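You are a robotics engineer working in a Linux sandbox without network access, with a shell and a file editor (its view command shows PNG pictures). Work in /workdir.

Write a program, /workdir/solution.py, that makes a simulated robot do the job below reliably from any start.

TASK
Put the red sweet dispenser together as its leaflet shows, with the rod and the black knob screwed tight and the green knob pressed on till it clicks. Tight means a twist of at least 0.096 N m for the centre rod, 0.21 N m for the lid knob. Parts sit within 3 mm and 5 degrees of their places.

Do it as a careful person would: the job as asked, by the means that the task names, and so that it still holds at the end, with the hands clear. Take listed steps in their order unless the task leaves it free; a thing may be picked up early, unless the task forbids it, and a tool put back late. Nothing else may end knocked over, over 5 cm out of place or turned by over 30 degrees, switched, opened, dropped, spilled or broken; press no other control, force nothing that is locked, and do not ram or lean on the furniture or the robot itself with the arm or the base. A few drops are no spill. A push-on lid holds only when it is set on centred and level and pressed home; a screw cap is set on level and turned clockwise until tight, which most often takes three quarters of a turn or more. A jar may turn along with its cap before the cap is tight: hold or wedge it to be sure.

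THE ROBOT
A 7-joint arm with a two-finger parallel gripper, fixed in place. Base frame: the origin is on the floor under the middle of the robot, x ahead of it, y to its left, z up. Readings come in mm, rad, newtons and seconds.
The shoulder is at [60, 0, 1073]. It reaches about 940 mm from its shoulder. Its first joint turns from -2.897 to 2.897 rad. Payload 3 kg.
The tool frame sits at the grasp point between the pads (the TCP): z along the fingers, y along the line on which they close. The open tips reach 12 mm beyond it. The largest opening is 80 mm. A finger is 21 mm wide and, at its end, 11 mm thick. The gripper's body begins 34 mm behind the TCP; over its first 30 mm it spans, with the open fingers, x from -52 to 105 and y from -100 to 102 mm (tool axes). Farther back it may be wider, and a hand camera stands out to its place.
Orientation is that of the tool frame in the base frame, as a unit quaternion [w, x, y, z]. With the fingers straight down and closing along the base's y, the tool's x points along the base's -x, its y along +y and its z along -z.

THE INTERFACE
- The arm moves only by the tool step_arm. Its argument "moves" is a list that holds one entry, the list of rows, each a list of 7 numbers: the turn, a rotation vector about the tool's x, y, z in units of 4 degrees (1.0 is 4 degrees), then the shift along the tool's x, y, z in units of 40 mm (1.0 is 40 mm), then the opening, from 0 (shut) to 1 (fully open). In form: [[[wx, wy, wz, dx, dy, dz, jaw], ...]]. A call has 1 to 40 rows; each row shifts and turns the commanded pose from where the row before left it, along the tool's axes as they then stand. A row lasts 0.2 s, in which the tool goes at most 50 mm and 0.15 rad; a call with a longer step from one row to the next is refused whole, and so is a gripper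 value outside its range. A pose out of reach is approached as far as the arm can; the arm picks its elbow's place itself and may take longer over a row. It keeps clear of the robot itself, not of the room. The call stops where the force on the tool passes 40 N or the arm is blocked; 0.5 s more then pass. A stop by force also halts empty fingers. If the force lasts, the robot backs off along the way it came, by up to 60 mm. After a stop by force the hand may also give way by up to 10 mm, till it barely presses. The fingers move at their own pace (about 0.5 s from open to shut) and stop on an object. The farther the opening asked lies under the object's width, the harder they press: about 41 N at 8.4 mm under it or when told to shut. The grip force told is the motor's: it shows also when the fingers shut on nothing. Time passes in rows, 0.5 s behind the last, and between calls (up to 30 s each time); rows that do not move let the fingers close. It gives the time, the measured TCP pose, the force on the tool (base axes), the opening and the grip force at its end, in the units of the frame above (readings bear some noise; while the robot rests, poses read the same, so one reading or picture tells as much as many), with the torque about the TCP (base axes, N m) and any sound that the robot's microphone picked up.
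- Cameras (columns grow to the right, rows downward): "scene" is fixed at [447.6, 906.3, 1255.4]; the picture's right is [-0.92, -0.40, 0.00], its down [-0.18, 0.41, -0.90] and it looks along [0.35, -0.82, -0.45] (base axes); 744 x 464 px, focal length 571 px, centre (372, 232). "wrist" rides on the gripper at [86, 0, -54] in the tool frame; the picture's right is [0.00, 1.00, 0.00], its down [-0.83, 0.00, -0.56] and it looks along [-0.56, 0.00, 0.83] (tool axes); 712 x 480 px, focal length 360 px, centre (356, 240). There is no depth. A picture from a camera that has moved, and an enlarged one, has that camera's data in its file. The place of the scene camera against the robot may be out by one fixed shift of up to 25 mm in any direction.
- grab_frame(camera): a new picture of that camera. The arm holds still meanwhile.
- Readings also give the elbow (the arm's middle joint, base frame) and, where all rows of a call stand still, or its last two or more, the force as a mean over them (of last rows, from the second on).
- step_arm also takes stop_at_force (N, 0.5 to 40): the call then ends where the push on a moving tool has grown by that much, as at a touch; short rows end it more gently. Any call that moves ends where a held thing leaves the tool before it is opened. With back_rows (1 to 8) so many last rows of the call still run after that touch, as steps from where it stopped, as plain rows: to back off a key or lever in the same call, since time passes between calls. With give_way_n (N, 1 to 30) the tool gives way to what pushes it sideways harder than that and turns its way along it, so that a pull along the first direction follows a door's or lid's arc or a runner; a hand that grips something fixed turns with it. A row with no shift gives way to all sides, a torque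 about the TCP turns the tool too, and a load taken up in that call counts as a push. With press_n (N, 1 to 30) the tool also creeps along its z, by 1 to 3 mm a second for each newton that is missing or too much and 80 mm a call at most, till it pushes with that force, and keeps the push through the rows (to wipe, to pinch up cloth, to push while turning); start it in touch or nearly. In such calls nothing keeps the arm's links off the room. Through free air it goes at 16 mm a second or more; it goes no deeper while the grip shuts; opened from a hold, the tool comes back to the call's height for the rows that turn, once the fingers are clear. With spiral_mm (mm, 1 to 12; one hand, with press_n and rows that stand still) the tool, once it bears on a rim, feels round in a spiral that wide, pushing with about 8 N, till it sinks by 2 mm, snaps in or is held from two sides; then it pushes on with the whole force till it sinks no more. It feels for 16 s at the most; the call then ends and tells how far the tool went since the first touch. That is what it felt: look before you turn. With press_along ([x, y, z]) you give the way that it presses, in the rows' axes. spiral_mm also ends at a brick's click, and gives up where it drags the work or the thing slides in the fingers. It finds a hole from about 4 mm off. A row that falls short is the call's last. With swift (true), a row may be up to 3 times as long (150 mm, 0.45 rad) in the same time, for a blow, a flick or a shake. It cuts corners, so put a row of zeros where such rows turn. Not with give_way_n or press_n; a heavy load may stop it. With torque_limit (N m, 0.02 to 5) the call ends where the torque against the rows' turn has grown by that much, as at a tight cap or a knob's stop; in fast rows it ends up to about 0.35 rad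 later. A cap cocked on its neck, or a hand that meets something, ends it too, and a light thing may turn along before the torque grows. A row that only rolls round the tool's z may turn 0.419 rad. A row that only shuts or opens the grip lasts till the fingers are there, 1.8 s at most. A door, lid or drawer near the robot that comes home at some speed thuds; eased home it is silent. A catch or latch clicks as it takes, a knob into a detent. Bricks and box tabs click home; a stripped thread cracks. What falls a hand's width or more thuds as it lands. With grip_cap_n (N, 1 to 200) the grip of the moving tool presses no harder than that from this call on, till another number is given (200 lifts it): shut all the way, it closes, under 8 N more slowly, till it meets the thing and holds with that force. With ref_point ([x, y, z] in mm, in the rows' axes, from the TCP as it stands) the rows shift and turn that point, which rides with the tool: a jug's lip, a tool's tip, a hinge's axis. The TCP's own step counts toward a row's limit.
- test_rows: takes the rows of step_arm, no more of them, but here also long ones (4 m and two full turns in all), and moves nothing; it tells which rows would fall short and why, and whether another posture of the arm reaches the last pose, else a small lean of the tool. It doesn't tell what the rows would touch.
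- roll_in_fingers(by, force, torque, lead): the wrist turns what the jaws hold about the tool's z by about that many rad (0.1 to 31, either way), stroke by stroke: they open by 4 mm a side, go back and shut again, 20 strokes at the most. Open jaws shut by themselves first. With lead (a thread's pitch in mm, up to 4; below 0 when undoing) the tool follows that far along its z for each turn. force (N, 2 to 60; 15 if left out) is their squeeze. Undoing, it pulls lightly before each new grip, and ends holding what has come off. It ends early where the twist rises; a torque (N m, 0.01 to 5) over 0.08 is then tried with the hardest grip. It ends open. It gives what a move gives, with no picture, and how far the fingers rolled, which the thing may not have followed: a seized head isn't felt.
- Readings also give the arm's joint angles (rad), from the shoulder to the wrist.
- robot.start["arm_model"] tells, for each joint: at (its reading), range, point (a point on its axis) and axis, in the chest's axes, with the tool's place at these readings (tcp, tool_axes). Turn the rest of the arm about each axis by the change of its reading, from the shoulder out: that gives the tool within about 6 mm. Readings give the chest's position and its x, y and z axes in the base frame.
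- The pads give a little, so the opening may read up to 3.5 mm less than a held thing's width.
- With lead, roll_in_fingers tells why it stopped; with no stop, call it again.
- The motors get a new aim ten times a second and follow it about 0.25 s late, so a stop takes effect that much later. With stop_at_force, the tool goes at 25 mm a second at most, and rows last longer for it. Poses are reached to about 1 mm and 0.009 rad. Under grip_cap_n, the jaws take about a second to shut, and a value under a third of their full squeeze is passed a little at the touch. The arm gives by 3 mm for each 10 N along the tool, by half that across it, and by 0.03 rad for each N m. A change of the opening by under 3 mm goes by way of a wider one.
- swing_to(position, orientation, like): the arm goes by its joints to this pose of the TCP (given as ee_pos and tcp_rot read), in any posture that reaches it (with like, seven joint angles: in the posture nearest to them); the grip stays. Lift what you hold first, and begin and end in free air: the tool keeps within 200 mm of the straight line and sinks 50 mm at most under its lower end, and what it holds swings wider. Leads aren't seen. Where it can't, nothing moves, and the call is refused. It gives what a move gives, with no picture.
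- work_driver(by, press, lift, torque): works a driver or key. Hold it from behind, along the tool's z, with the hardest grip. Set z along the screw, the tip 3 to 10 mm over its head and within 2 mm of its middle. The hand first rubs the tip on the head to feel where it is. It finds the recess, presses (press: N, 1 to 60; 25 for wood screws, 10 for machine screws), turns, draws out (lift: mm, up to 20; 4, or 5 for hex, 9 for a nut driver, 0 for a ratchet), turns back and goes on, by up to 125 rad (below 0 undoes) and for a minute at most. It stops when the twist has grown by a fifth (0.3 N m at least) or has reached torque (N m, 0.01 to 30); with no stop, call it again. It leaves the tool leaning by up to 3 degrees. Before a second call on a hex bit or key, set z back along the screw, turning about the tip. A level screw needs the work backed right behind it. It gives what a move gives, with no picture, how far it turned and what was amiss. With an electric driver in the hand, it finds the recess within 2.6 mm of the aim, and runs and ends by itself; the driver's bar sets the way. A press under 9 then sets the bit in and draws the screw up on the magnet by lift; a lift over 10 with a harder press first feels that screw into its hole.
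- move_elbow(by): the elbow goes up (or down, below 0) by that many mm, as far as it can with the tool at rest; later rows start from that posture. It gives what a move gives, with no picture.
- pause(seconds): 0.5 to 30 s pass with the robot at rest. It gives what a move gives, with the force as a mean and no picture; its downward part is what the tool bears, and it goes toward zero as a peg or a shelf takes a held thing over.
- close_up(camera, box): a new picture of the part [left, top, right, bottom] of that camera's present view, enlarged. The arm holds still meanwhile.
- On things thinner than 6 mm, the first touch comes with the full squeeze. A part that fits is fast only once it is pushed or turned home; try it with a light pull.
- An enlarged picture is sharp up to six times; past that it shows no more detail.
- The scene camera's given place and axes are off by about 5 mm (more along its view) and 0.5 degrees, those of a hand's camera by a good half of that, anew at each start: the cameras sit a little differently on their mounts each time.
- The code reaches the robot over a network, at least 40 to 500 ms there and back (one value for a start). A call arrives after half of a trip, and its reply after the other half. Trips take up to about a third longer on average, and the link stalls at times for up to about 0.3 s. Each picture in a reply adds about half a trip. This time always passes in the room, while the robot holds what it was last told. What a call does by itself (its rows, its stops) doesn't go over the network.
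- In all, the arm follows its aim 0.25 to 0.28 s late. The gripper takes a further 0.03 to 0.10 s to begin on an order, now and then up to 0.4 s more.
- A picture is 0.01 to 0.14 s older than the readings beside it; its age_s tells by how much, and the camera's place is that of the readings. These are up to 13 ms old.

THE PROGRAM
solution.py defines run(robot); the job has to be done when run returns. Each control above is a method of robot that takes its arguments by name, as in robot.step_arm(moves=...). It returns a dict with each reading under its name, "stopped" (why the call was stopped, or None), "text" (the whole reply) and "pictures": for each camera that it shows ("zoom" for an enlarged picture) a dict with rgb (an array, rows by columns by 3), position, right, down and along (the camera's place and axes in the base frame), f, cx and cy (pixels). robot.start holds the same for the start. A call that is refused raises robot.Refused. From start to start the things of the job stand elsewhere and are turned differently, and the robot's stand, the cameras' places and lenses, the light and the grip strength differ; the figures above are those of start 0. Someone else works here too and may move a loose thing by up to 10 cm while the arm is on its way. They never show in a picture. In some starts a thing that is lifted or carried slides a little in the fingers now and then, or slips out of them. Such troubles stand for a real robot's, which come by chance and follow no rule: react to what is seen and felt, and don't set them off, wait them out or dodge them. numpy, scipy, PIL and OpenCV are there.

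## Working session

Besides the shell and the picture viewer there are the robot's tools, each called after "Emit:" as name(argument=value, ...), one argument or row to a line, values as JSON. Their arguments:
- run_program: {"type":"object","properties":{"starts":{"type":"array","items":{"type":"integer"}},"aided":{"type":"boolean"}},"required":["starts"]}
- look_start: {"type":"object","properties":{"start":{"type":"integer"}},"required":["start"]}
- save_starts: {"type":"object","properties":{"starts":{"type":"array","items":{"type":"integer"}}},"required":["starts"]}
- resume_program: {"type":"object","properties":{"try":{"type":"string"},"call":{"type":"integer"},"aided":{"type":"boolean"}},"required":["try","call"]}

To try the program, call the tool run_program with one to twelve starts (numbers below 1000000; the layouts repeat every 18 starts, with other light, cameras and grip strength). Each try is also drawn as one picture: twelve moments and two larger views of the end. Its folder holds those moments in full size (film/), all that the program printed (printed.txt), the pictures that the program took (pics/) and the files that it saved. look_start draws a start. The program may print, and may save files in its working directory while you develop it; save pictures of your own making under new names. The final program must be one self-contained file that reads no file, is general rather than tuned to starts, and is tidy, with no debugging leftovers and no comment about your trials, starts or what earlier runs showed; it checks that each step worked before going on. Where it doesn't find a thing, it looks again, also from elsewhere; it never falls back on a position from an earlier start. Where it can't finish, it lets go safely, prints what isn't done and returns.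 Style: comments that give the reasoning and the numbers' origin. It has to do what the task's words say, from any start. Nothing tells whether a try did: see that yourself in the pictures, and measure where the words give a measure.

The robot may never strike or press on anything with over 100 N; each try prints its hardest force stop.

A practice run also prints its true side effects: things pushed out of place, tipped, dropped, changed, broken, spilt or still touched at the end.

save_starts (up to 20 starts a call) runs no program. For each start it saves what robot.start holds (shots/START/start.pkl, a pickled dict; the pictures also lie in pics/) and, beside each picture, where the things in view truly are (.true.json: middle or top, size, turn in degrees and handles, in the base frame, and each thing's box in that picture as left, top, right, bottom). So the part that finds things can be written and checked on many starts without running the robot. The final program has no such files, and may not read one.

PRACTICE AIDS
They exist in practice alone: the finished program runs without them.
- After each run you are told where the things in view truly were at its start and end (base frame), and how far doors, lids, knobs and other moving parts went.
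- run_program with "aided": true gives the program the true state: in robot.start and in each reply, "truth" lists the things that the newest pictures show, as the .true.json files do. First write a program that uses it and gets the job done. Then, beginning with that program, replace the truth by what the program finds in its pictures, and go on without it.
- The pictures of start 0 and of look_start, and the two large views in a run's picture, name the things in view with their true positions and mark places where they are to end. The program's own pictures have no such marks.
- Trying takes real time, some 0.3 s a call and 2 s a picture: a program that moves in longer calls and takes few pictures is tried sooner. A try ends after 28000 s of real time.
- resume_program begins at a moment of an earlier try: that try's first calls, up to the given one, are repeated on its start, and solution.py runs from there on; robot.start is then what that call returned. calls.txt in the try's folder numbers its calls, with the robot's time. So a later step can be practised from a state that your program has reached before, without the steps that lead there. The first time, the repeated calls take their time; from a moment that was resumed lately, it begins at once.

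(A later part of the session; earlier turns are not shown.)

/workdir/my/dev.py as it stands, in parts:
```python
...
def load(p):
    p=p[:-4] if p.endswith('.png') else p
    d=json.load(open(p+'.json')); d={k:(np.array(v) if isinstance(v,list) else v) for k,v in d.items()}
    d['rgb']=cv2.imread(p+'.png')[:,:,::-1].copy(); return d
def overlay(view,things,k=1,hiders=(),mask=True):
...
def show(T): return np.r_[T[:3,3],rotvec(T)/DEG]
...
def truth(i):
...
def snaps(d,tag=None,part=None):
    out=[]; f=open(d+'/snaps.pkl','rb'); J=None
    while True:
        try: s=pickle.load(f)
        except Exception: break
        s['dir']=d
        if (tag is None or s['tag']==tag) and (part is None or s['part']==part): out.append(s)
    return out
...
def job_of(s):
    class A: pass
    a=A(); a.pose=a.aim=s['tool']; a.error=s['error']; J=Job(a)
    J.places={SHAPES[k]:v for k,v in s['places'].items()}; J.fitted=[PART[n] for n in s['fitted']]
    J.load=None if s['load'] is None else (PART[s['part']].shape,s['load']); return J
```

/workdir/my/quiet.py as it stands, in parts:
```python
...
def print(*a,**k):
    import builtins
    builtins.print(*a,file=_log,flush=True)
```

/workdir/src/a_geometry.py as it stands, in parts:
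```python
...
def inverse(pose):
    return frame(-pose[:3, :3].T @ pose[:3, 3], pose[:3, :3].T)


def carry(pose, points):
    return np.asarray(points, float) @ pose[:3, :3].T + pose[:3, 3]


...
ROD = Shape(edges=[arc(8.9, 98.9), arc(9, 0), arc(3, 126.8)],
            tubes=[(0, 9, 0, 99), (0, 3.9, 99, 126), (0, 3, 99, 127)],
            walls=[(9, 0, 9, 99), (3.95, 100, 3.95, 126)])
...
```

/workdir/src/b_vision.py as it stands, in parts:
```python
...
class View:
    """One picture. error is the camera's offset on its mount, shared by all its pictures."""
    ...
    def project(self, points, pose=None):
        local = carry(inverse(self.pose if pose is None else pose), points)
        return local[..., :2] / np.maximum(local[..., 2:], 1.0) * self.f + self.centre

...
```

```bash
cd /workdir && for s in 4 12; do echo "=== $s"; grep -v "centred\|lowered\|  free\|  site\|in hand\|press\|gripped\|last look" runs/019_start$s/log.txt | cut -c1-200 | head -50; done
```

```text
=== 4
calibrated [515.55 239.15 739.66   0.     0.    44.96] [ 0.21 -1.66 -5.44] [ 0.11  0.23 -0.12] [0.93 0.93 0.92 0.9  0.91]
furniture [ 86.9  -19.56   0.     0.     0.     0.03] [167.53 -20.     4.9   -0.06  29.94  -0.03]
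  noted board [(0.9, [102.0, -218.0, 0.0]), (0.66, [101.0, -231.0, 0.0])]
  noted gear [(0.89, [-31.0, -188.0, 0.0]), (0.89, [-31.0, -188.0, 0.0])]
  noted wheel [(0.94, [-53.0, 279.0, 0.0]), (0.25, [-255.0, 47.0, 0.0])]
  noted guard [(0.95, [-58.0, 111.0, 0.0]), (0.23, [-42.0, 129.0, 0.0])]
  noted lid [(0.95, [86.0, 140.0, 0.0]), (0.95, [86.0, 140.0, 0.0])]
  noted green knob [(0.82, [102.0, -396.0, 0.0]), (0.82, [102.0, -396.0, 0.0])]
  noted black knob [(0.92, [-120.0, -152.0, 0.0]), (0.92, [-120.0, -152.0, 0.0])]
  noted rod [(0.81, [373.0, -442.0, 0.0]), (0.8, [373.0, -441.0, 0.0])]
  noted drum [(0.83, [104.0, 305.0, 0.0]), (0.83, [104.0, 305.0, 0.0])]
  noted cup [(0.83, [-80.0, -348.0, 0.0]), (0.83, [-80.0, -348.0, 0.0])]
inspect gear 0.87 0.83 [ -30.56 -187.86    0.      0.      0.    -44.96]
grip gear best_seating 0.56 [  8.49 572.95 759.66  81.51  -0.     0.  ]
seated gear 0.78 [ 0.37  0.1  -0.53 -0.14  0.02  0.  ] true[-0.7 -0.5  0.9] 143.4
inspect wheel 0.94 0.96 [-53.22 278.74   0.     0.     0.   -44.96]
grip wheel best_seating 0.16 [ 61.01 455.9  766.66  -1.01  -0.     0.  ]
seated wheel 0.96 [ 0.46  0.1  -1.12 -0.11 -0.34 -0.  ] true[-1.7 -0.5  1.5] 191.7
inspect guard 0.96 0.96 [-57.11 110.84   0.     0.     0.   -87.  ]
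grip guard best_seating 1.29 [ 39.46 436.24 756.53 -51.5   -5.     0.  ]
seated guard 0.95 [ 0.49 -0.56  0.79  0.15 -0.1  -0.15] true[-0.8 -0.6 -0.4] 246.3
grip lid best_parking 0.16 [ 43.71 577.27 762.66  16.29  -0.     0.  ]
SETBACK rod there is no place to look from 79.3 [  0.71   0.07 155.01] 246.3
SETBACK rod there is no place to look from 79.3 [  0.71   0.07 155.01] 246.3
SETBACK rod there is no place to look from 79.3 [  0.71   0.07 155.01] 246.3
SETBACK rod there is no place to look from 79.3 [  0.71   0.07 155.01] 246.3
SETBACK rod there is no place to look from 79.3 [  0.71   0.07 155.01] 246.3
SETBACK rod there is no place to look from 79.3 [  0.71   0.07 155.01] 246.3
SETBACK rod there is no place to look from 79.3 [  0.71   0.07 155.01] 246.3
SETBACK rod there is no place to look from 79.3 [  0.71   0.07 155.01] 246.3
=== 12
calibrated [338.41 557.5  740.15   0.     0.    44.95] [-3.82  1.2   0.88] [-0.01 -0.03  0.43] [0.94 0.88 0.92 0.91 0.93]
furniture [ 86.93 -19.52   0.     0.     0.     0.07] [153.31 -71.48   4.93  -0.19  29.87   0.8 ]
  noted board [(0.9, [83.0, -274.0, 0.0]), (0.9, [83.0, -273.0, 0.0])]
  noted gear [(0.91, [-22.0, -234.0, 0.0]), (0.76, [-25.0, -231.0, 0.0])]
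  noted wheel [(0.91, [-128.0, 286.0, 0.0]), (0.24, [-153.0, 297.0, 0.0])]
  noted guard [(0.94, [-124.0, 123.0, 0.0]), (0.26, [-131.0, 139.0, 0.0])]
  noted lid [(0.93, [75.0, 154.0, 0.0]), (0.55, [67.0, 146.0, 0.0])]
  noted green knob [(0.93, [-197.0, -58.0, 0.0]), (0.65, [-193.0, -62.0, 0.0])]
  noted black knob [(0.91, [-158.0, -344.0, 0.0]), (0.91, [-158.0, -344.0, 0.0])]
  noted rod [(0.86, [380.0, -285.0, 0.0]), (0.73, [-122.0, -464.0, 0.0])]
  noted drum [(0.78, [81.0, 295.0, 0.0]), (0.77, [81.0, 294.0, 0.0])]
  noted cup [(0.83, [-50.0, -338.0, 0.0]), (0.63, [-113.0, -3.0, 0.0])]
inspect gear 0.95 0.83 [ -21.69 -233.98    0.      0.      0.    -44.95]
grip gear best_seating 0.48 [ 41.32 570.36 760.15  38.68  -0.     0.  ]
seated gear 0.76 [ 0.71 -0.19 -0.69  0.33 -0.29  0.  ] true[-1.  -0.8  0.5] 128.7
inspect wheel 0.93 0.94 [-127.9   286.04    0.      0.      0.    -44.95]
grip wheel best_seating 0.16 [ 91.21 669.72 767.15  -1.21  -0.     0.  ]
seated wheel 0.97 [ 0.33  0.62 -0.64  0.12 -0.35  0.  ] true[-0.2 -1.1  0.5] 174.8
inspect guard 0.96 0.95 [-124.32  123.01    0.     -0.     -0.   -118.3 ]
grip guard best_seating 0.45 [ 79.47 566.27 756.15 -72.81   0.     0.  ]
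seated guard 0.96 [ 0.    0.86  0.43  0.38  0.1  -0.23] true[-0.3 -0.6 -0.6] 222.8
grip lid best_parking 0.52 [ 72.83 753.2  765.47  77.17  15.     0.  ]
SETBACK rod there is no place to look from 79.8 [ -1.07  -0.25 154.01] 222.8
SETBACK rod there is no place to look from 79.8 [ -1.07  -0.25 154.01] 222.8
SETBACK rod there is no place to look from 79.8 [ -1.07  -0.25 154.01] 222.8
SETBACK rod there is no place to look from 79.8 [ -1.07  -0.25 154.01] 222.8
SETBACK rod there is no place to look from 79.8 [ -1.07  -0.25 154.01] 222.8
SETBACK rod there is no place to look from 79.8 [ -1.07  -0.25 154.01] 222.8
SETBACK rod there is no place to look from 79.8 [ -1.07  -0.25 154.01] 222.8
SETBACK rod there is no place to look from 79.8 [ -1.07  -0.25 154.01] 222.8
```

```bash
cd /workdir && export OMP_NUM_THREADS=1 OPENBLAS_NUM_THREADS=1; head -40 runs/019_start4/calls.txt | cut -c1-110; ls runs/019_start4/pics | head -60; cat my/t34.py
```

```text
1 2.1 s swing_to
2 3.0 s step_arm
3 3.2 s grab_frame
4 6.5 s swing_to
5 8.0 s swing_to
6 8.2 s grab_frame
7 10.3 s swing_to
8 12.4 s swing_to
9 12.6 s grab_frame
10 15.7 s swing_to
11 15.9 s grab_frame
12 19.0 s swing_to
13 19.3 s grab_frame
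14 21.0 s swing_to
15 23.3 s swing_to
16 23.5 s grab_frame
17 33.2 s swing_to
18 34.9 s swing_to
19 36.5 s swing_to
20 36.7 s grab_frame
21 38.7 s swing_to
22 40.5 s swing_to
23 40.7 s grab_frame
24 43.5 s swing_to
25 45.9 s swing_to
26 46.1 s grab_frame
27 48.3 s swing_to
28 50.1 s swing_to
29 52.2 s swing_to
30 52.4 s grab_frame
31 54.2 s swing_to
32 55.7 s swing_to
33 55.9 s grab_frame
34 58.2 s swing_to
35 58.5 s grab_frame
36 90.4 s swing_to
37 92.7 s swing_to
38 92.9 s grab_frame
39 96.0 s swing_to
40 97.3 s swing_to
000_scene.json
000_scene.png
000_wrist.json
000_wrist.png
003_wrist.json
003_wrist.png
007_wrist.json
007_wrist.png
011_wrist.json
011_wrist.png
013_wrist.json
013_wrist.png
016_wrist.json
016_wrist.png
019_wrist.json
019_wrist.png
024_wrist.json
024_wrist.png
028_wrist.json
028_wrist.png
032_wrist.json
032_wrist.png
037_wrist.json
037_wrist.png
040_wrist.json
040_wrist.png
043_wrist.json
043_wrist.png
047_wrist.json
047_wrist.png
051_zoom.json
051_zoom.png
055_zoom.json
055_zoom.png
060_zoom.json
060_zoom.png
066_zoom.json
066_zoom.png
077_wrist.json
077_wrist.png
081_wrist.json
081_wrist.png
083_zoom.json
083_zoom.png
086_zoom.json
086_zoom.png
090_zoom.json
090_zoom.png
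096_zoom.json
096_zoom.png
107_wrist.json
107_wrist.png
109_wrist.json
109_wrist.png
113_zoom.json
113_zoom.png
115_zoom.json
115_zoom.png
120_zoom.json
120_zoom.png
exec(open('my/dev.py').read())
import time
LOG=lambda *a: None
class A: pass
def world(i):
    t=truth(i); a=A(); a.width=80; a.jaw=1; J=Job(a); site=t['site']
    J.places={BASE:site,TABLE:site@shift(86,-18),SHELVING:site@shift(86,-18),LEAFLET:site@pickle.load(open("my/leaflets.pkl","rb"))[i]}
    for n,sh in TNAMES.items():
        if n in t: J.places[sh]=t[n]
    a.aim=a.pose=overview(bearing(site[:3,3])); return J
if __name__=='__main__':
  for i in map(int,sys.argv[1].split(',')):
    J=world(i); out=[]; t0=time.time()
    for k,p in enumerate(PARTS):
        if p.shape is ROD: out.append('shut:%s'%[q.name for q in PARTS[k+1:] if J.shut_in(q)])
        if p.shape in J.places:
            pose=J.places[p.shape]; c,tool=J.choose_grip(p,pose,J.best_seating)
            if tool is None:
                c,tool=J.choose_grip(p,pose,J.best_parking); out.append('%s PARK %.1f'%(p.name[:3],c))
            else:
                g=inverse(pose)@tool; c2,seat,st=J.best_seating(p,g)
                w=route(J.arm.aim,raised(tool,HOVER),hand_points(80),J.things())
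                J.load=(p.shape,inverse(g)); del J.places[p.shape]; J.arm.width=p.width; J.arm.jaw=0
                hv=shift(*(-6 if p.shape is CUP else 0)*J.site[:3,0]+(p.entry-p.seat[2,3]+10)*UP)@seat@g
                w2=route(shift(z=40)@tool,hv,J.bulk(),J.things()); J.load=None; J.arm.width=80; J.arm.jaw=1; J.arm.aim=raised(seat@g,HOVER)
                out.append('%s %.1f/%d%s%s%s'%(p.name[:3],c,round(polar(tool)[4]/DEG),' y%d r%.0f'%(polar(hv)[3]/DEG,clearance([seat@g],hand_points(p.width+8)[:len(HAND)],J.things())[0]) if k>6 else '',' NOWAY1'*(w is None),' NOWAY2'*(w2 is None)))
            J.places.pop(p.shape,None)
        else: out.append(p.name[:3]+' ?')
        J.fitted.append(p)
    print(i,'; '.join(out),round(time.time()-t0))
```

```bash
cd /workdir && export OMP_NUM_THREADS=1 OPENBLAS_NUM_THREADS=1; cat > my/t40.py <<'EOF'
exec(open('my/t34.py').read().split("if __name__")[0])
def survey_of(d):
    s=snaps(d,'calibrated')[0]; J=job_of(s)
    calls=[l.split() for l in open(d+'/calls.txt')]
    F=sorted(glob.glob(d+'/pics/*_wrist.png'))[1:]
    nv=len(s['views'])
    # first, then calibration views, then survey views up to the long pause
    grabs=[(int(c[0]),float(c[1])) for c in calls if c[3]=='grab_frame']
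    idx=[k for k,(n,t) in enumerate(grabs) if n>s['call']]
    out=[]
    for k in idx[:6]:
        if out and grabs[k][1]-grabs[k-1][1]>20: break
        out.append(k)
    err=s['error'].copy()
    V=[View(load(F[k]),err,80) for k in [idx[0]-nv-1]+out]
    return J,V
if __name__=='__main__':
  ims=[]
  for i in (4,12,2,0):
    d='runs/019_start%d'%i
    J,V=survey_of(d); t=truth(i)
    print(i,len(V),{n:show(inverse(t['site'])@T)[:3].round().tolist() for n,T in t.items() if n in('centre rod','peg board')})
    if 'centre rod' not in t: continue
    T=t['centre rod']; row=[]
    for v in V:
        q=v.project(carry(T,ROD.middle))
        if 0<q[0]<712 and 0<q[1]<480:
            im=overlay(v,[],1,mask=False); im=cv2.copyMakeBorder(im,100,100,100,100,cv2.BORDER_CONSTANT)
            x,y=(q+100).astype(int); row.append(cv2.resize(im[y-80:y+80,x-80:x+80],None,fx=2,fy=2,interpolation=cv2.INTER_CUBIC))
    while len(row)<5: row.append(np.zeros((320,320,3),np.uint8))
    ims.append(np.hstack(row[:5]))
  cv2.imwrite('my/t1.png',np.vstack(ims))
EOF
timeout 300 python3 -u my/t40.py; for i in $(seq 0 17); do python3 - <<EOF
exec(open('my/dev.py').read())
t=truth($i)
if 'centre rod' in t: print($i, show(inverse(t['peg board'])@t['centre rod'])[:3].round(1))
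EOF
done
```

```text
4 7 {'peg board': [103.0, -218.0, 0.0], 'centre rod': [100.0, -276.0, 12.0]}
12 7 {'peg board': [84.0, -274.0, 0.0], 'centre rod': [88.0, -332.0, 12.0]}
2 7 {'peg board': [45.0, -303.0, 0.0], 'centre rod': [44.0, -360.0, 12.0]}
0 7 {'peg board': [104.0, -248.0, 0.0], 'centre rod': [112.0, -304.0, 12.0]}
0 [57.6  1.  12. ]
1 [57.5  0.1 12. ]
2 [57.3  0.3 12. ]
3 [58.7 -0.3 12. ]
4 [58.1  0.2 12. ]
5 [58.  -1.1 12. ]
6 [58.1  1.2 12. ]
7 [58.   0.4 12. ]
8 [58.  0. 12.]
9 [58.  0. 12.]
10 [58.  -0.1 12. ]
11 [57.6 -0.3 12. ]
12 [58.1  0.2 12. ]
13 [58.8  0.3 12. ]
14 [58.2 -0.1 12. ]
15 [58.3 -0.  12. ]
16 [58.  0. 12.]
17 [58.8 -0.3 12. ]
```

View /workdir/my/t1.png

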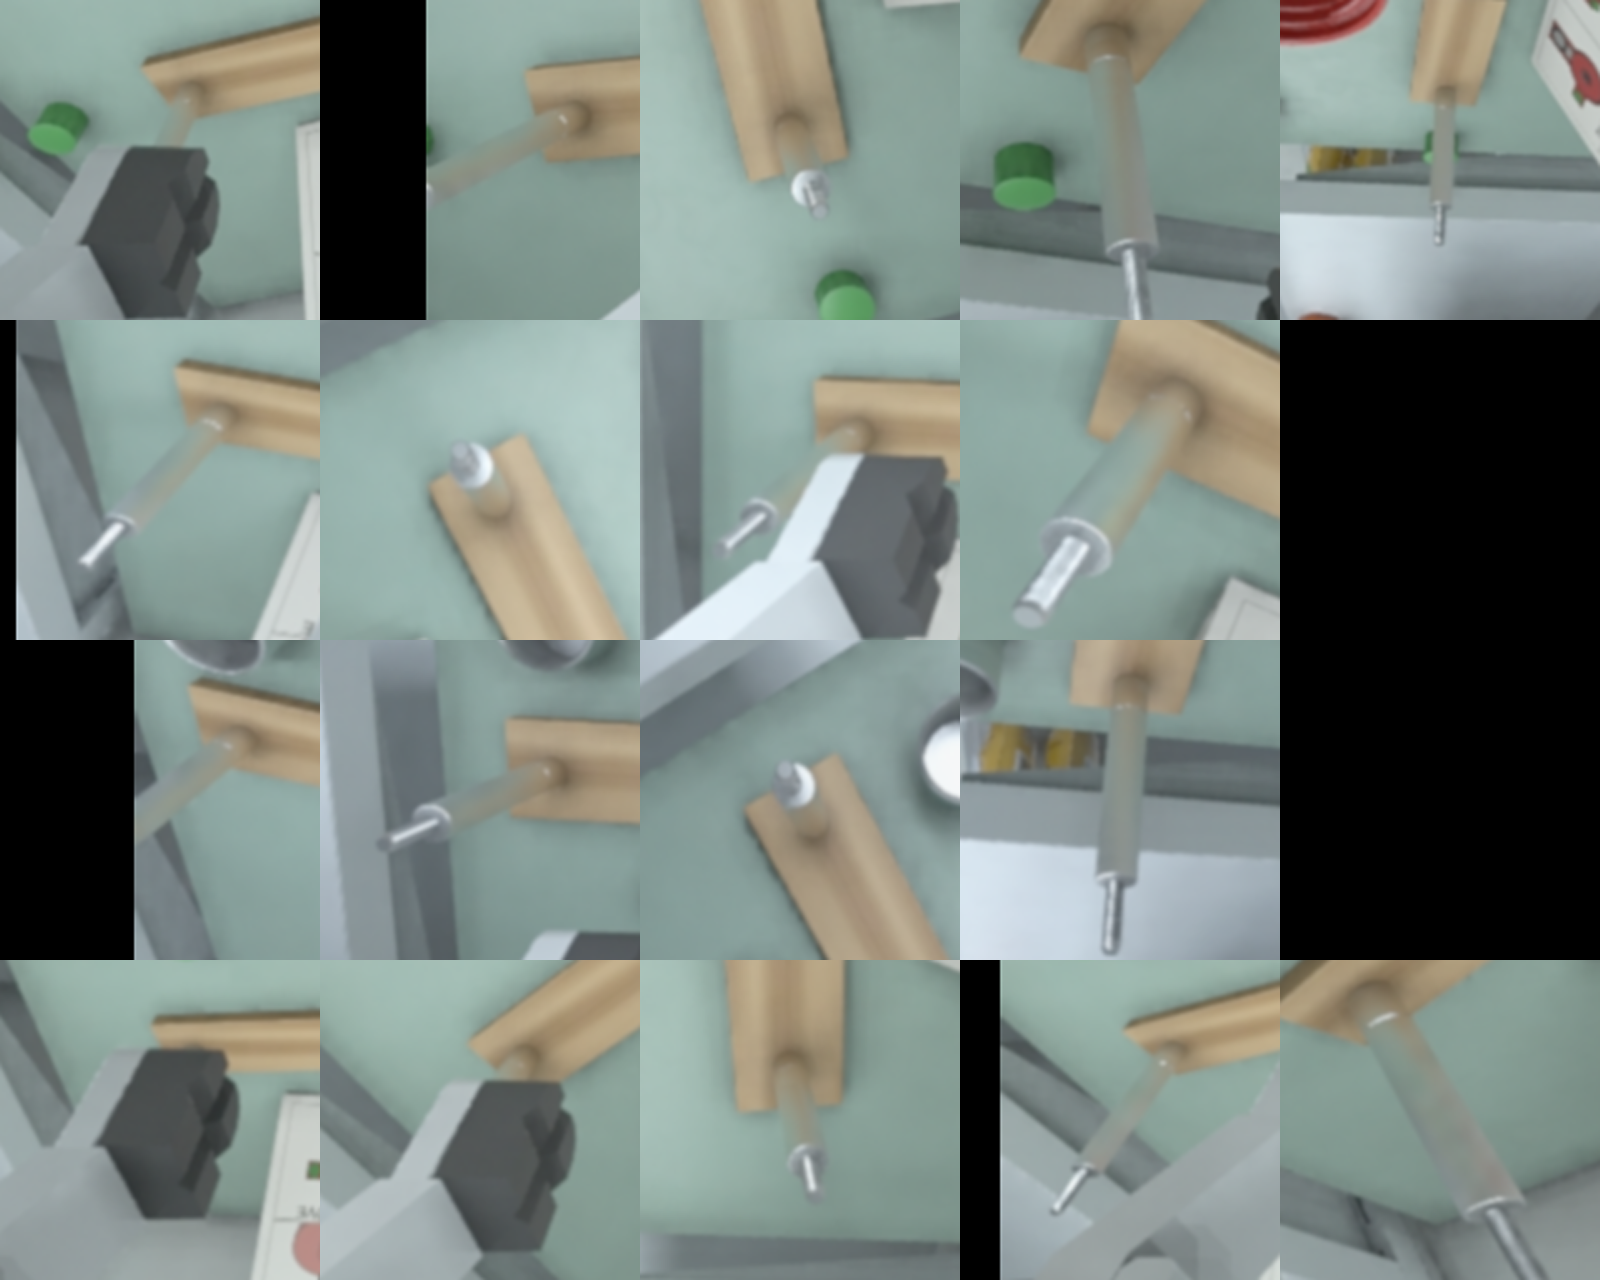

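```bash
cd /workdir && for s in 6 11; do echo "=== $s"; awk '/seated guard/{f=1} f' runs/019_start$s/log.txt | grep -v "centred\|  free\|no place to look" | cut -c1-190 | tail -32; done
```

```text
=== 6
    [235 roll_in_fingers] the jaws are shut, and hold nothing ['fingers rolled: 0.0', 'strokes: 0']
  roll [  1.7    0.73 191.05  -0.41   0.31 -79.31] the jaws are shut, and hold nothing ['fingers rolled: 0.0', 'strokes: 0'] 503.3
    [236 roll_in_fingers] the jaws are shut, and hold nothing ['fingers rolled: 0.0', 'strokes: 0']
  roll [  1.7    0.73 191.05  -0.41   0.31 -79.31] the jaws are shut, and hold nothing ['fingers rolled: 0.0', 'strokes: 0'] 505.4
SETBACK rod it doesn't get tight 0.1 [  1.7    0.73 191.05] 505.4
inspect rod 0.24 0.4 [-13.08 -66.95   0.     0.     0.   -45.12]
inspect rod 0.35 0.53 [-95.19 -40.58 126.4  -68.71 137.98  16.49]
grip rod best_parking inf False
cramped rod -65.0 [-47.48  40.76   0.     4.08   0.     8.61] [  64.54  554.24  786.06  -71.36   54.33 -143.37]
SETBACK rod no grip suits it 79.6 [-107.78  -60.23  241.29] 526.5
inspect rod 0.37 0.55 [-96.19 -33.84 123.18  68.83 165.68   0.14]
grip rod best_parking inf False
cramped rod -1000.0 [-164.66  -34.44    0.     -0.      0.      0.  ] [  63.19  521.8   782.6   -78.83  -34.85 -179.47]
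SETBACK rod no grip suits it 79.6 [-81.35 -25.81 241.45] 550.9
inspect rod 0.23 0.29 [-32.16 133.21  60.44  59.23  57.2  -77.45]
inspect rod 0.26 0.39 [-203.6   -24.18  104.87  -52.61  127.37   21.29]
  noted board [(0.91, [74.0, -301.0, 0.0]), (0.75, [73.0, -290.0, 0.0])]
  noted lid [(0.91, [61.0, 147.0, 0.0]), (0.91, [61.0, 147.0, 0.0])]
  noted green knob [(0.95, [-85.0, -190.0, 0.0]), (0.94, [-85.0, -190.0, 0.0])]
  noted black knob [(0.83, [130.0, -378.0, 0.0]), (0.83, [130.0, -378.0, 0.0])]
  noted rod [(0.61, [-252.0, 423.0, 0.0]), (0.47, [314.0, -438.0, 0.0])]
  noted drum [(0.78, [27.0, 302.0, 0.0]), (0.78, [27.0, 302.0, 0.0])]
  noted cup [(0.82, [-99.0, -320.0, 0.0]), (0.61, [-258.0, -400.0, 0.0])]
inspect rod 0.09 0.3 [-142.8   378.24  123.82 -102.9   134.43   11.6 ]
inspect rod 0.09 0.37 [  4.51 341.97 120.78 -21.33 163.91   2.2 ]
  noted board [(0.93, [74.0, -302.0, 0.0]), (0.75, [73.0, -288.0, 0.0])]
  noted lid [(0.93, [61.0, 146.0, 0.0]), (0.93, [60.0, 146.0, 0.0])]
  noted green knob [(0.95, [-85.0, -191.0, 0.0]), (0.95, [-85.0, -191.0, 0.0])]
  noted black knob [(0.87, [131.0, -378.0, 0.0]), (0.86, [131.0, -378.0, 0.0])]
  noted rod [(0.43, [327.0, -431.0, 0.0]), (0.4, [183.0, 170.0, 0.0])]
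  noted drum [(0.81, [27.0, 301.0, 0.0]), (0.81, [27.0, 301.0, 0.0])]
  noted cup [(0.86, [-100.0, -320.0, 0.0]), (0.62, [-110.0, -2.0, 0.0])]
=== 11
  noted rod [(0.65, [-222.0, -294.0, 0.0]), (0.41, [-37.0, -48.0, 0.0])]
  noted drum [(0.8, [42.0, 305.0, 0.0]), (0.42, [58.0, 162.0, 0.0])]
  noted cup [(0.86, [-147.0, -380.0, 0.0]), (0.61, [-137.0, -362.0, 0.0])]
inspect rod 0.04 0.54 [-211.03 -463.14  135.28  -21.45  163.93    1.33]
grip rod best_parking 2.31 [   3.26  468.78  799.59 -104.41  -62.5  -157.61]
SETBACK rod there is no free way 79.7 [-196.29 -443.81  245.68] 450.4
inspect rod 0.21 0.41 [-181.08 -462.84  112.81    0.    138.28   -0.11]
inspect rod 0.08 0.61 [ -64.58 -414.54   83.7     0.31   90.43   -0.31]
grip rod best_parking 1.44 [ 19.32 618.44 822.96  -1.47  38.15 -39.48]
last look 0.67 [1.35 7.84 0.  ] true[-204.3   63.5  -72.7] tilt 90
gripped 0.0 18.9 [ 0.01  0.14 -0.03] [ 0.    0.22 -0.91 -0.04  0.05 -0.02]
SETBACK rod the fingers didn't shut on it 0.0 [  16.84 -406.75   82.18] 505.8
inspect rod 0.64 0.59 [ -69.92 -411.75   81.95   -0.09   89.65    0.09]
grip rod best_parking 1.96 [ 19.37 611.47 822.31 185.4  -22.19  43.96]
last look 0.24 [-0.08 -1.07  0.  ] true[-207.2   68.4  -73.3] tilt 90
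SETBACK rod it isn't where it was 80.0 [  10.01 -379.19  121.1 ] 552.7
inspect rod 0.14 0.5 [-192.57 -432.48  108.32  -51.67  124.53   22.58]
grip rod best_parking 3.06 [ 13.02 460.09 793.6   52.39  76.28 -32.22]
last look 0.12 [-2.61  6.03  0.  ] true[-80.2 166.4 -55.7] tilt 90
SETBACK rod it isn't where it was 80.0 [-155.96 -385.71  102.88] 588.8
inspect rod 0.29 0.53 [-251.26 -334.43  120.76  -68.74 -166.13   -0.14]
grip rod best_parking 2.58 [  12.19  344.98  780.19   58.07   50.08 -179.66]
SETBACK rod there is no free way 80.0 [-254.33 -326.81  246.59] 610.5
inspect rod 0.53 0.36 [-264.2  -409.54   83.17  -71.43   84.14   56.31]
inspect rod 0.1 0.4 [-223.16 -444.1     1.72    2.95   30.46  -11.86]
  noted board [(0.92, [114.0, -268.0, 0.0]), (0.71, [107.0, -254.0, 0.0])]
  noted lid [(0.96, [65.0, 154.0, 0.0]), (0.96, [65.0, 154.0, 0.0])]
  noted green knob [(0.96, [119.0, -136.0, 0.0]), (0.96, [119.0, -136.0, 0.0])]
  noted black knob [(0.9, [-110.0, 179.0, 0.0]), (0.9, [-110.0, 179.0, 0.0])]
  noted rod [(0.87, [352.0, 312.0, 0.0]), (0.74, [352.0, 312.0, 0.0])]
  noted drum [(0.85, [42.0, 305.0, 0.0]), (0.45, [57.0, 162.0, 0.0])]
  noted cup [(0.87, [-148.0, -381.0, 0.0]), (0.7, [-105.0, 12.0, 0.0])]
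```

```bash
cd /workdir && for s in 2; do echo "=== $s"; grep "noted\|furniture" runs/019_start$s/log.txt | head -11 | cut -c1-150; awk '/seated black/{f=1} f' runs/019_start$s/log.txt | grep -v "centred\|  free" | cut -c1-190 | head -28; done; for s in 8; do echo "=== $s"; grep "noted\|furniture" runs/019_start$s/log.txt | head -11 | cut -c1-150; awk '/seated lid/{f=1} f' runs/019_start$s/log.txt | grep -v "centred\|  free" | cut -c1-220 | head -60; done
```

```text
=== 2
furniture [ 87.06 -19.73   0.     0.     0.     0.06] [169.09  -4.35   3.98  -0.34  29.78   1.36]
  noted board [(0.87, [45.0, -303.0, 0.0]), (0.65, [45.0, -279.0, 0.0])]
  noted gear [(0.88, [-76.0, -232.0, 0.0]), (0.88, [-76.0, -232.0, 0.0])]
  noted wheel [(0.9, [-14.0, 326.0, 0.0]), (0.9, [-14.0, 326.0, 0.0])]
  noted guard [(0.94, [-93.0, 174.0, 0.0]), (0.85, [-93.0, 174.0, 0.0])]
  noted lid [(0.95, [75.0, 163.0, 0.0]), (0.95, [75.0, 162.0, 0.0])]
  noted green knob [(0.95, [110.0, -156.0, 0.0]), (0.6, [106.0, -160.0, 0.0])]
  noted black knob [(0.92, [120.0, -293.0, 0.0]), (0.66, [7.0, 304.0, 0.0])]
  noted rod [(0.72, [44.0, -361.0, 12.0]), (0.65, [357.0, -432.0, 0.0])]
  noted drum [(0.82, [128.0, 313.0, 0.0]), (0.77, [130.0, 312.0, 0.0])]
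  noted cup [(0.82, [-45.0, -350.0, 0.0]), (0.82, [-45.0, -350.0, 0.0])]
seated black knob 0.97 [ 0.66 -0.16 -0.77  0.14  0.09 -0.  ] true[ 0.5 -0.7  0.4] 979.0
inspect green knob 0.96 0.94 [ 109.78 -156.25    0.      0.      0.    -44.96]
grip green knob best_seating 3.66 [ 44.33 700.3  760.29  25.67 -20.     0.  ]
last look 0.96 [-0.19  0.23  0.  ] true[ 1.3 -0.6 -0.4]
    [371 step_arm] stopped in row 5: the arm was blocked (forearm on something outside); the commanded pose is now the measured one ['the forearm leant on something, up to 44 N', 'hardest pr
  met [-16.57  -6.36 -54.33   0.41  -0.67  -0.04] [ 0.3  0.7 -0.4]
SETBACK green knob the fingers met something 51.9 [ 109.78 -162.99   76.62] 999.1
inspect green knob 0.96 0.96 [ 109.99 -155.7     0.      0.      0.    -44.96]
grip green knob best_seating 5.66 [ 44.38 700.51 760.29  25.62 -20.    -0.  ]
last look 0.95 [ 0.04 -0.42  0.  ] true[ 1.3 -0.5 -0.4]
    [384 step_arm] stopped in row 5: the arm was blocked (forearm on something outside); the commanded pose is now the measured one ['the forearm leant on something, up to 43 N', 'hardest pr
  met [-20.11  -1.4  -44.9    0.32  -0.99  -0.18] [-0.1 -0.9  0.1]
SETBACK green knob the fingers met something 51.9 [ 113.53 -155.79   68.96] 1029.3
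inspect green knob 0.97 0.96 [ 110.2  -155.97    0.      0.      0.    -44.96]
grip green knob best_seating 7.64 [ 44.36 700.72 760.29  25.64 -20.     0.  ]
last look 0.95 [-0.18 -0.14  0.  ] true[ 1.2 -0.7 -0.4]
    [397 step_arm] stopped in row 5: the arm was blocked (forearm on something outside); the commanded pose is now the measured one ['the forearm leant on something, up to 46 N', 'hardest pr
  met [-20.09  -3.26 -45.13   0.42  -0.93  -0.2 ] [-0.4 -0.1  0.3]
SETBACK green knob the fingers met something 51.9 [ 114.47 -157.44   69.17] 1070.3
inspect green knob 0.96 0.96 [ 109.94 -155.71    0.      0.      0.    -44.96]
grip green knob best_seating 9.67 [ 44.38 700.46 760.29  25.62 -20.     0.  ]
last look 0.96 [ 0.18 -0.11  0.  ] true[ 1.2 -0.8 -0.4]
    [410 step_arm] stopped in row 5: the arm was blocked (forearm on something outside); the commanded pose is now the measured one ['the forearm leant on something, up to 45 N', 'hardest pr
  met [-19.52  -1.91 -45.04   0.23  -0.9   -0.33] [-0.3  0.6  0. ]
SETBACK green knob the fingers met something 52.0 [ 113.46 -156.41   68.9 ] 1102.8
inspect green knob 0.96 0.95 [ 109.96 -155.82    0.      0.      0.    -44.96]
grip green knob best_seating 11.66 [ 44.37 700.48 760.29  25.63 -20.     0.  ]
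last look 0.96 [ 0.24 -0.48  0.  ] true[ 1.  -0.3 -0.4]
=== 8
furniture [ 86.6  -20.25   0.     0.     0.    -0.12] [164.59 -31.43   6.05  -0.54  30.31   1.91]
  noted board [(0.91, [15.0, -237.0, 0.0]), (0.79, [15.0, -229.0, 0.0])]
  noted gear [(0.88, [-108.0, -187.0, 0.0]), (0.86, [-108.0, -186.0, 0.0])]
  noted wheel [(0.92, [-45.0, 322.0, 0.0]), (0.92, [-45.0, 322.0, 0.0])]
  noted guard [(0.93, [-102.0, 148.0, 0.0]), (0.93, [-102.0, 148.0, 0.0])]
  noted lid [(0.93, [61.0, 156.0, 0.0]), (0.93, [61.0, 156.0, 0.0])]
  noted green knob [(0.94, [150.0, -313.0, 0.0]), (0.93, [150.0, -313.0, 0.0])]
  noted black knob [(0.93, [110.0, -238.0, 0.0]), (0.93, [110.0, -238.0, 0.0])]
  noted rod [(0.7, [15.0, -295.0, 12.0]), (0.7, [15.0, -295.0, 12.0])]
  noted drum [(0.79, [144.0, 304.0, 0.0]), (0.79, [144.0, 304.0, 0.0])]
  noted cup [(0.85, [-125.0, -288.0, 0.0]), (0.58, [-55.0, 324.0, 0.0])]
seated lid 0.94 [ 0.55 -0.05 -0.25 -0.04 -0.05 -0.  ] true[ 0.1 -0.2  0.3] 501.2
inspect black knob 0.94 0.92 [ 109.66 -238.17    0.      0.      0.    -45.13]
grip black knob best_seating 0.62 [ 32.86 666.25 754.94  -2.86   0.     0.  ]
last look 0.91 [ 0.07 -0.17  0.  ] true[-0.7 -0.4  0.1]
gripped 28.6 28.4 [ 0.24 -0.14 -0.06] [ 0.1   0.11  0.03 -0.11 -0.03 -0.13]
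  in hand 0.94 0.94 [-0.  0.  0. -0. -0.  0.] true[ 0.8 -1.2  0. ] 
  in hand 0.78 0.78 [-0. -0.  0.  0.  0.  0.] true[ 0.1 -0.   0. ] 
  site 0.89 0.89 [-0.06  0.07 -0.  ]
  lowered [ -0.2   -0.25 229.89] [0.3 0.4 0.3] True
  press 4 {} [ -0.83  -0.15 227.69] [-2.4  -2.32  2.75] [0.02, 0.11, -0.02] None []
  stroke 5.061454830783556 [ -0.23  -0.86 226.49] [-0.9 -0.2  3.1] None [0.0, 0.02, 0.0]
  pull [ -0.23  -0.72 226.49] [-0.6 -0.6 -1.4] True
    [237 roll_in_fingers] the twist at the wrist rose to the torque asked for ['fingers rolled: 13.945', 'strokes: 7']
  roll [ -0.26   0.21 238.86   0.2    0.17  43.73] the twist at the wrist rose to the torque asked for ['fingers rolled: 13.945', 'strokes: 7'] 620.2
  site 0.93 0.92 [0.29 0.16 0.13]
seated black knob 0.97 [ 0.39  0.75 -0.68 -0.06 -0.06 -0.  ] true[-0.2 -1.6  0.7] 623.7
inspect green knob 0.95 0.96 [ 149.5  -313.31    0.      0.      0.    -45.13]
grip green knob best_seating 2.82 [ 27.72 724.07 760.65  52.28 -30.    -0.  ]
last look 0.93 [-0.18 -0.22  0.  ] true[ 0.2 -0.5  0.1]
gripped 32.7 28.2 [-0.13 -0.28  0.09] [-0.08 -0.25  0.35 -0.13  0.15 -0.23]
  in hand 0.85 0.85 [ 0. -0. -0. -0. -0. -0.] true[ 0.9 -0.  -0.5] 
  in hand 0.90 0.90 [ 0.  0.  0.  0.  0. -0.] true[ 0.9  0.4 -1. ] 
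  site 0.87 0.87 [0.03 0.04 0.2 ]
    [264 step_arm] stopped in row 19: the force on the tool changed by as much as was asked; the commanded pose now lies on the row's line, as far along as the tool got ['heard: snap']
  lowered [ -0.26 -93.19  60.13] [-0.7  0.4 -1.6] True
  site 0.84 0.84 [ 0.01 -0.4   0.2 ]
seated green knob 0.97 [ 0.06 -0.38  0.38 -0.06  0.03  0.  ] true[-0.3 -0.4 -0.3] 675.8
inspect cup 0.96 0.88 [-125.63 -287.97    0.      0.      0.    -45.13]
grip cup best_seating 1.18 [ 20.41 457.68 770.83  -0.41 -20.    -0.  ]
last look 0.85 [ 0.21 -0.06  0.  ] true[-0.1 -0.6  0.1]
gripped 53.6 27.6 [0.22 0.27 0.44] [-0.46 -0.05 -0.26 -0.09 -0.01  0.02]
  in hand 0.65 0.77 [-0.4  0.2 -0.2  1.2 -0.5 -0.4] true[ 1.3 -0.8 -0. ] SLID
    [285 swing_to] the held thing left the tool; the commanded pose is now the measured one ['heard: thud']
SETBACK cup the held thing left the tool; the commanded pose is now the measured one 0.0 [-114.98   -1.13  221.28] 713.6
inspect cup 0.97 0.81 [-116.28    5.71   -8.02   -0.95   -1.01  -45.13]
grip cup best_seating 1.88 [ 58.76 437.09 762.81   1.73 -20.21  -1.42]
last look 0.48 [ 1.25 -6.14  0.  ] true[ 157.7 -142.4   17.1] tilt 85
SETBACK cup it isn't where it was 80.0 [-117.31    7.45   71.92] 731.5
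inspect cup 0.58 0.83 [-124.24   -7.22   26.71  -27.42  146.2    11.91]
grip cup best_parking inf False
cramped cup -50.8 [143.41 -45.     0.33  -2.46  -9.     6.87] [ 58.53 439.55 738.08  82.69 -67.06 135.03]
SETBACK cup no grip suits it 80.0 [-153.42  -18.3   179.8 ] 737.8
inspect cup 0.9 0.92 [-117.24   -5.3    -9.43    0.57   -0.8   -45.13]
grip cup best_seating 2.9 [ 57.28 433.33 761.4  -27.45 -20.84   0.48]
last look 0.59 [-6.15  0.52  0.  ] true[ 157.8 -140.3   18.5] tilt 85
SETBACK cup it isn't where it was 80.0 [-117.84   -6.12   71.39] 777.7
inspect cup 0.85 0.89 [-108.14    0.81  -16.29   17.13    3.56 -164.17]
grip cup best_parking inf False
cramped cup 4.9 [169.03  -4.95  -1.75   1.31  -6.     8.18] [ 56.88 436.82 759.8   -7.78  -6.69   4.92]
last look hidden
gripped 69.4 27.9 [-4.1   0.55  1.36] [ 0.32  1.8  -0.7  -0.13  0.08  0.23]
SETBACK cup the fingers didn't shut on it 69.4 [-114.24   -5.94   20.68] 824.3
inspect cup 0.37 0.7 [-123.28   14.48   21.37  -25.67  134.58    8.36]
grip cup best_parking inf False
cramped cup -51.3 [120.31 -44.53   1.6    1.15  -9.     3.69] [ 60.88 451.28 738.22 114.38 -47.97 114.12]
SETBACK cup no grip suits it 79.8 [-174.33  -34.32  166.2 ] 838.3
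inspect cup 0.92 0.82 [-119.06   16.82   16.06   26.14  134.62   -8.8 ]
grip cup best_parking inf False
cramped cup -50.7 [46.13 31.39 12.95  2.02 -4.98  2.59] [ 58.52 452.58 735.48  61.87  50.56 114.12]
SETBACK cup no grip suits it 79.8 [-180.9    43.37  158.33] 869.6
```

```bash
cd /workdir && for s in 6 11; do echo "=== $s"; awk '/inspect rod/{f=1} f' runs/019_start$s/log.txt | grep -v "  free" | cut -c1-230 | head -26; done
```

```text
=== 6
inspect rod 0.81 0.87 [  78.23 -359.53   12.      0.      0.    -45.12]
grip rod best_seating 0.45 [ 31.39 689.4  848.84  -1.39  -0.     0.  ]
SETBACK rod there is no free way 79.3 [ 100.44 -327.03  253.67] 322.4
inspect rod 0.91 0.88 [  77.93 -359.74   12.      0.      0.    -45.12]
grip rod best_seating 0.52 [ 31.36 689.16 848.84  28.64  -0.     0.  ]
last look 0.84 [0.85 0.28 0.  ] true[-0.3  0.   0.4]
gripped 17.0 29.4 [-0.11 -0.05  0.37] [-0.41 -0.96  0.64  0.2   0.11 -0.26]
  in hand 0.75 0.90 [  0.9  -0.5 -16.4  -0.8  -1.   -0. ] true[ 0.8  0.7 16.1] tilt 1 SLID
  in hand 0.37 0.76 [-8.4 -0.5  2.8  0.3 -2.3  0. ] true[ 2.  0. 13.] tilt 12 SLID
  site 0.91 0.90 [-0.04  0.36  0.37]
  in hand 0.55 0.71 [-0.9 -0.4 -9.1 -0.1 -2.9  0. ] true[ 2.4  0.2 22.6] tilt 12 SLID
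  site 0.91 0.91 [ 0.11  0.35 -0.07]
  in hand 0.53 0.66 [-4.5 -0.3  2.6 -0.4 -0.9 -0. ] true[ 4.4  0.7 18.5] tilt 15 SLID
  site 0.93 0.92 [0.22 0.25 0.22]
  in hand 0.48 0.61 [-10.4  -1.   12.3  -1.   -2.3  -0.1] true[13.8  2.1  6.1] tilt 17 SLID
  site 0.90 0.89 [-0.17  0.46  0.53]
  in hand 0.54 0.67 [-4.7 -0.4  2.2 -0.2 -0.8 -0. ] true[17.   2.5  3.8] tilt 17 SLID
  site 0.89 0.89 [-0.18  0.27  0.61]
  in hand 0.69 0.69 [ 0.   0.  -0.1 -0.  -0.  -0. ] true[17.2  1.7  3.6] tilt 17 
  site 0.90 0.90 [0.01 0.56 0.53]
  centred [  0.3    0.57 114.14]
  centred [ -0.34  -0.07 114.24]
  centred [  0.8   -0.7  111.54]
  lowered [  0.65  -0.77 110.71] [-0.4 -0.2 -0.6] True
  press 4 {} [  0.91  -0.31 110.64] [ 0.34 -0.12  2.93] [-0.11, 0.03, -0.02] None []
  stroke 5.001 [  0.37  -0.07 110.28] [-0.7 -0.5  2.2] None [-0.07, -0.02, 0.0]
=== 11
inspect rod 0.76 0.79 [ 139.19 -322.     12.      0.      0.    -44.96]
grip rod best_seating 0.5 [ 30.58 702.77 848.87  -0.58  -0.     0.  ]
last look 0.81 [-0.01 -0.11  0.  ] true[-1.  -0.4  0.4]
gripped 17.2 24.0 [ 0.1  -0.14  0.08] [-0.46 -0.05  0.44  0.17 -0.19  0.09]
  in hand 0.74 0.74 [ 0. -0.  0. -0. -0. -0.] true[ 0.9  0.1 -0.3] tilt 1 
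    [159 swing_to] None ['heard: thud']
    [160 swing_to] the held thing left the tool; the commanded pose is now the measured one []
SETBACK rod the held thing left the tool; the commanded pose is now the measured one 0.0 [-101.45 -143.85  247.34] 335.3
inspect rod 0.1 0.45 [-297.77 -218.37  146.1   -68.07 -164.5    -1.56]
grip rod best_parking 0.66 [  29.13  251.35  806.63   41.66   20.57 -177.73]
SETBACK rod there is no free way 79.7 [-246.85 -184.46  241.48] 342.7
inspect rod 0.15 0.41 [-241.37 -341.68   30.19  -44.34   28.93  106.01]
inspect rod 0.06 0.41 [-271.45 -451.18   81.23  -71.61   82.73   58.1 ]
  noted board [(0.93, [114.0, -269.0, 0.0]), (0.68, [107.0, -255.0, 0.0])]
  noted lid [(0.94, [65.0, 153.0, 0.0]), (0.94, [65.0, 153.0, 0.0])]
  noted green knob [(0.94, [119.0, -136.0, 0.0]), (0.94, [119.0, -136.0, 0.0])]
  noted black knob [(0.91, [-110.0, 178.0, 0.0]), (0.91, [-110.0, 178.0, 0.0])]
  noted rod [(0.65, [-222.0, -294.0, 0.0]), (0.41, [-37.0, -48.0, 0.0])]
  noted drum [(0.8, [42.0, 305.0, 0.0]), (0.42, [58.0, 162.0, 0.0])]
  noted cup [(0.86, [-147.0, -380.0, 0.0]), (0.61, [-137.0, -362.0, 0.0])]
inspect rod 0.04 0.54 [-211.03 -463.14  135.28  -21.45  163.93    1.33]
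grip rod best_parking 2.31 [   3.26  468.78  799.59 -104.41  -62.5  -157.61]
SETBACK rod there is no free way 79.7 [-196.29 -443.81  245.68] 450.4
inspect rod 0.21 0.41 [-181.08 -462.84  112.81    0.    138.28   -0.11]
inspect rod 0.08 0.61 [ -64.58 -414.54   83.7     0.31   90.43   -0.31]
grip rod best_parking 1.44 [ 19.32 618.44 822.96  -1.47  38.15 -39.48]
```

```bash
cd /workdir && for s in 14 15 16; do echo "=== $s"; grep "noted\|furniture" runs/019_start$s/log.txt | head -11 | cut -c1-100 | grep "black\|green\|furn\|board"; awk '/seated guard/{f=1} f' runs/019_start$s/log.txt | grep "^grip \|cramped\|SETBACK\|inspect black" | cut -c1-190 | head -16; done; ls runs/019_start2/film
```

```text
=== 14
furniture [ 86.09 -19.59   0.     0.     0.     0.12] [170.42 -24.28   5.53   0.14  30.25  -0.68]
  noted board [(0.9, [54.0, -285.0, 0.0]), (0.65, [52.0, -258.0, 0.0])]
  noted green knob [(0.94, [141.0, -285.0, 0.0]), (0.91, [138.0, -284.0, 0.0])]
  noted black knob [(0.89, [110.0, 23.0, 0.0]), (0.89, [110.0, 22.0, 0.0])]
grip lid best_parking 0.35 [ 15.98 729.77 764.33  14.02  10.    -0.  ]
grip black knob best_parking inf False
inspect black knob 0.97 0.92 [110.04  21.71   0.     0.     0.    -0.03]
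grip black knob best_parking inf False
grip black knob best_parking inf False
cramped black knob 5.2 [-19.73  -3.3    7.08   1.95  17.97   4.28] [  7.2  745.69 759.54 -26.92   3.3   -7.08]
SETBACK black knob the fingers met something 75.9 [118.04  38.7   29.56] 370.0
inspect black knob 0.92 0.92 [110.24  21.3    0.     0.     0.    -0.03]
grip black knob best_parking inf False
grip black knob best_parking inf False
cramped black knob -0.2 [-29.11 -14.39 -12.2    1.96  16.88   2.82] [  6.96 747.54 759.74 -36.07  14.39  12.2 ]
SETBACK black knob the fingers met something 76.0 [115.8   28.49  60.42] 412.1
inspect black knob 0.92 0.92 [109.97  21.58   0.     0.     0.    -0.03]
grip black knob best_parking inf False
grip black knob best_parking inf False
cramped black knob -0.1 [-182.76  -11.75  -12.19   -5.    -18.      4.31] [  7.32 743.77 760.88 169.92  11.75  12.19]
=== 15
furniture [ 87.26 -20.14   0.     0.     0.     0.16] [161.95  13.25   4.66  -0.87  29.71   3.43]
  noted board [(0.71, [69.0, -263.0, 0.0]), (0.71, [69.0, -263.0, 0.0])]
  noted green knob [(0.91, [97.0, -185.0, 12.0]), (0.91, [96.0, -184.0, 12.0])]
  noted black knob [(0.72, [-103.0, 303.0, 0.0]), (0.63, [-76.0, 282.0, 0.0])]
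grip lid best_parking 0.7 [ 78.36 729.27 766.06  91.64  20.     0.  ]
grip rod best_seating 0.41 [ 37.92 600.35 849.17   2.08  -0.     0.  ]
grip drum best_seating 0.55 [ 91.43 789.3  848.17  18.57  -0.    -0.  ]
grip lid best_seating 0.7 [ 78.38 729.48 766.06  91.62  20.     0.  ]
inspect black knob 0.92 0.9 [  47.21 -363.93   23.31 -102.87  112.74   23.77]
grip black knob best_parking inf False
cramped black knob -58.0 [39.58 39.79 15.    3.32  3.64  0.45] [ 34.57 594.15 748.08 207.02  62.42 129.61]
SETBACK black knob no grip suits it 80.1 [ -19.05 -344.52  153.33] 653.1
inspect black knob 0.92 0.91 [  46.97 -364.06   23.48 -102.67  112.61   23.71]
grip black knob best_parking inf False
cramped black knob -58.5 [29.18 41.39  7.58  1.85 -0.94  0.  ] [ 34.42 598.97 748.53 220.86  68.27 142.77]
SETBACK black knob no grip suits it 80.1 [  85.74 -342.63  170.28] 685.4
inspect black knob 0.9 0.89 [  47.03 -364.25   23.61 -102.86  112.72   23.81]
grip black knob best_parking inf False
cramped black knob -58.1 [41.05 40.4  13.83  4.64  8.16  3.27] [ 34.83 589.66 748.07 203.98  62.25 129.24]
SETBACK black knob no grip suits it 80.1 [ -19.29 -347.43  160.22] 716.6
=== 16
furniture [ 86.65 -19.76   0.     0.     0.    -0.14] [153.93 -28.44   5.11   0.45  30.1   -1.25]
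  noted board [(0.87, [99.0, -231.0, 0.0]), (0.87, [99.0, -231.0, 0.0])]
  noted green knob [(0.95, [-188.0, -185.0, 0.0]), (0.95, [-188.0, -185.0, 0.0])]
  noted black knob [(0.78, [56.0, -313.0, 0.0]), (0.62, [-119.0, 358.0, 0.0])]
grip lid best_parking 0.81 [ 75.78 774.21 765.75  84.22  20.     0.  ]
grip rod best_parking 4.04 [ 28.28 649.68 802.78 196.86   0.19  40.  ]
SETBACK rod the fingers didn't shut on it 9.3 [  36.55 -441.71   70.86] 288.6
grip rod best_parking inf False
cramped rod -46.7 [-1.88 45.    0.    2.43  0.    0.  ] [ 28.26 644.75 798.01 219.53  72.98  -5.44]
SETBACK rod no grip suits it 79.9 [  20.15 -351.25  224.  ] 321.1
grip rod best_seating 0.42 [ 41.56 691.7  848.86  -1.56  -0.     0.  ]
grip drum best_seating 0.57 [ 88.82 790.87 847.86  31.18  -0.    -0.  ]
grip lid best_seating 0.79 [ 75.76 773.82 765.75  84.24  20.     0.  ]
inspect black knob 0.68 0.9 [  52.55 -313.39   23.14  -23.29  148.55   -5.74]
grip black knob best_parking inf False
cramped black knob -1000.0 [ 19.25 -41.86  -0.1   -0.04   0.21   0.  ] [ 39.3  655.7  746.47 184.82 -12.04 179.03]
SETBACK black knob no grip suits it 79.7 [  59.74 -316.47  169.65] 660.8
inspect black knob 0.88 0.87 [  52.68 -313.39   23.78  -23.33  149.06   -5.8 ]
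grip black knob best_parking inf False
cramped black knob -1000.0 [ 19.25 -41.86  -0.1   -0.04   0.21   0.  ] [ 39.3  655.69 747.03 184.74 -12.54 179.14]
00_0s.png
01_24s.png
02_97s.png
03_123s.png
04_156s.png
05_199s.png
06_292s.png
07_419s.png
08_590s.png
09_735s.png
10_1093s.png
11_1259s.png
```

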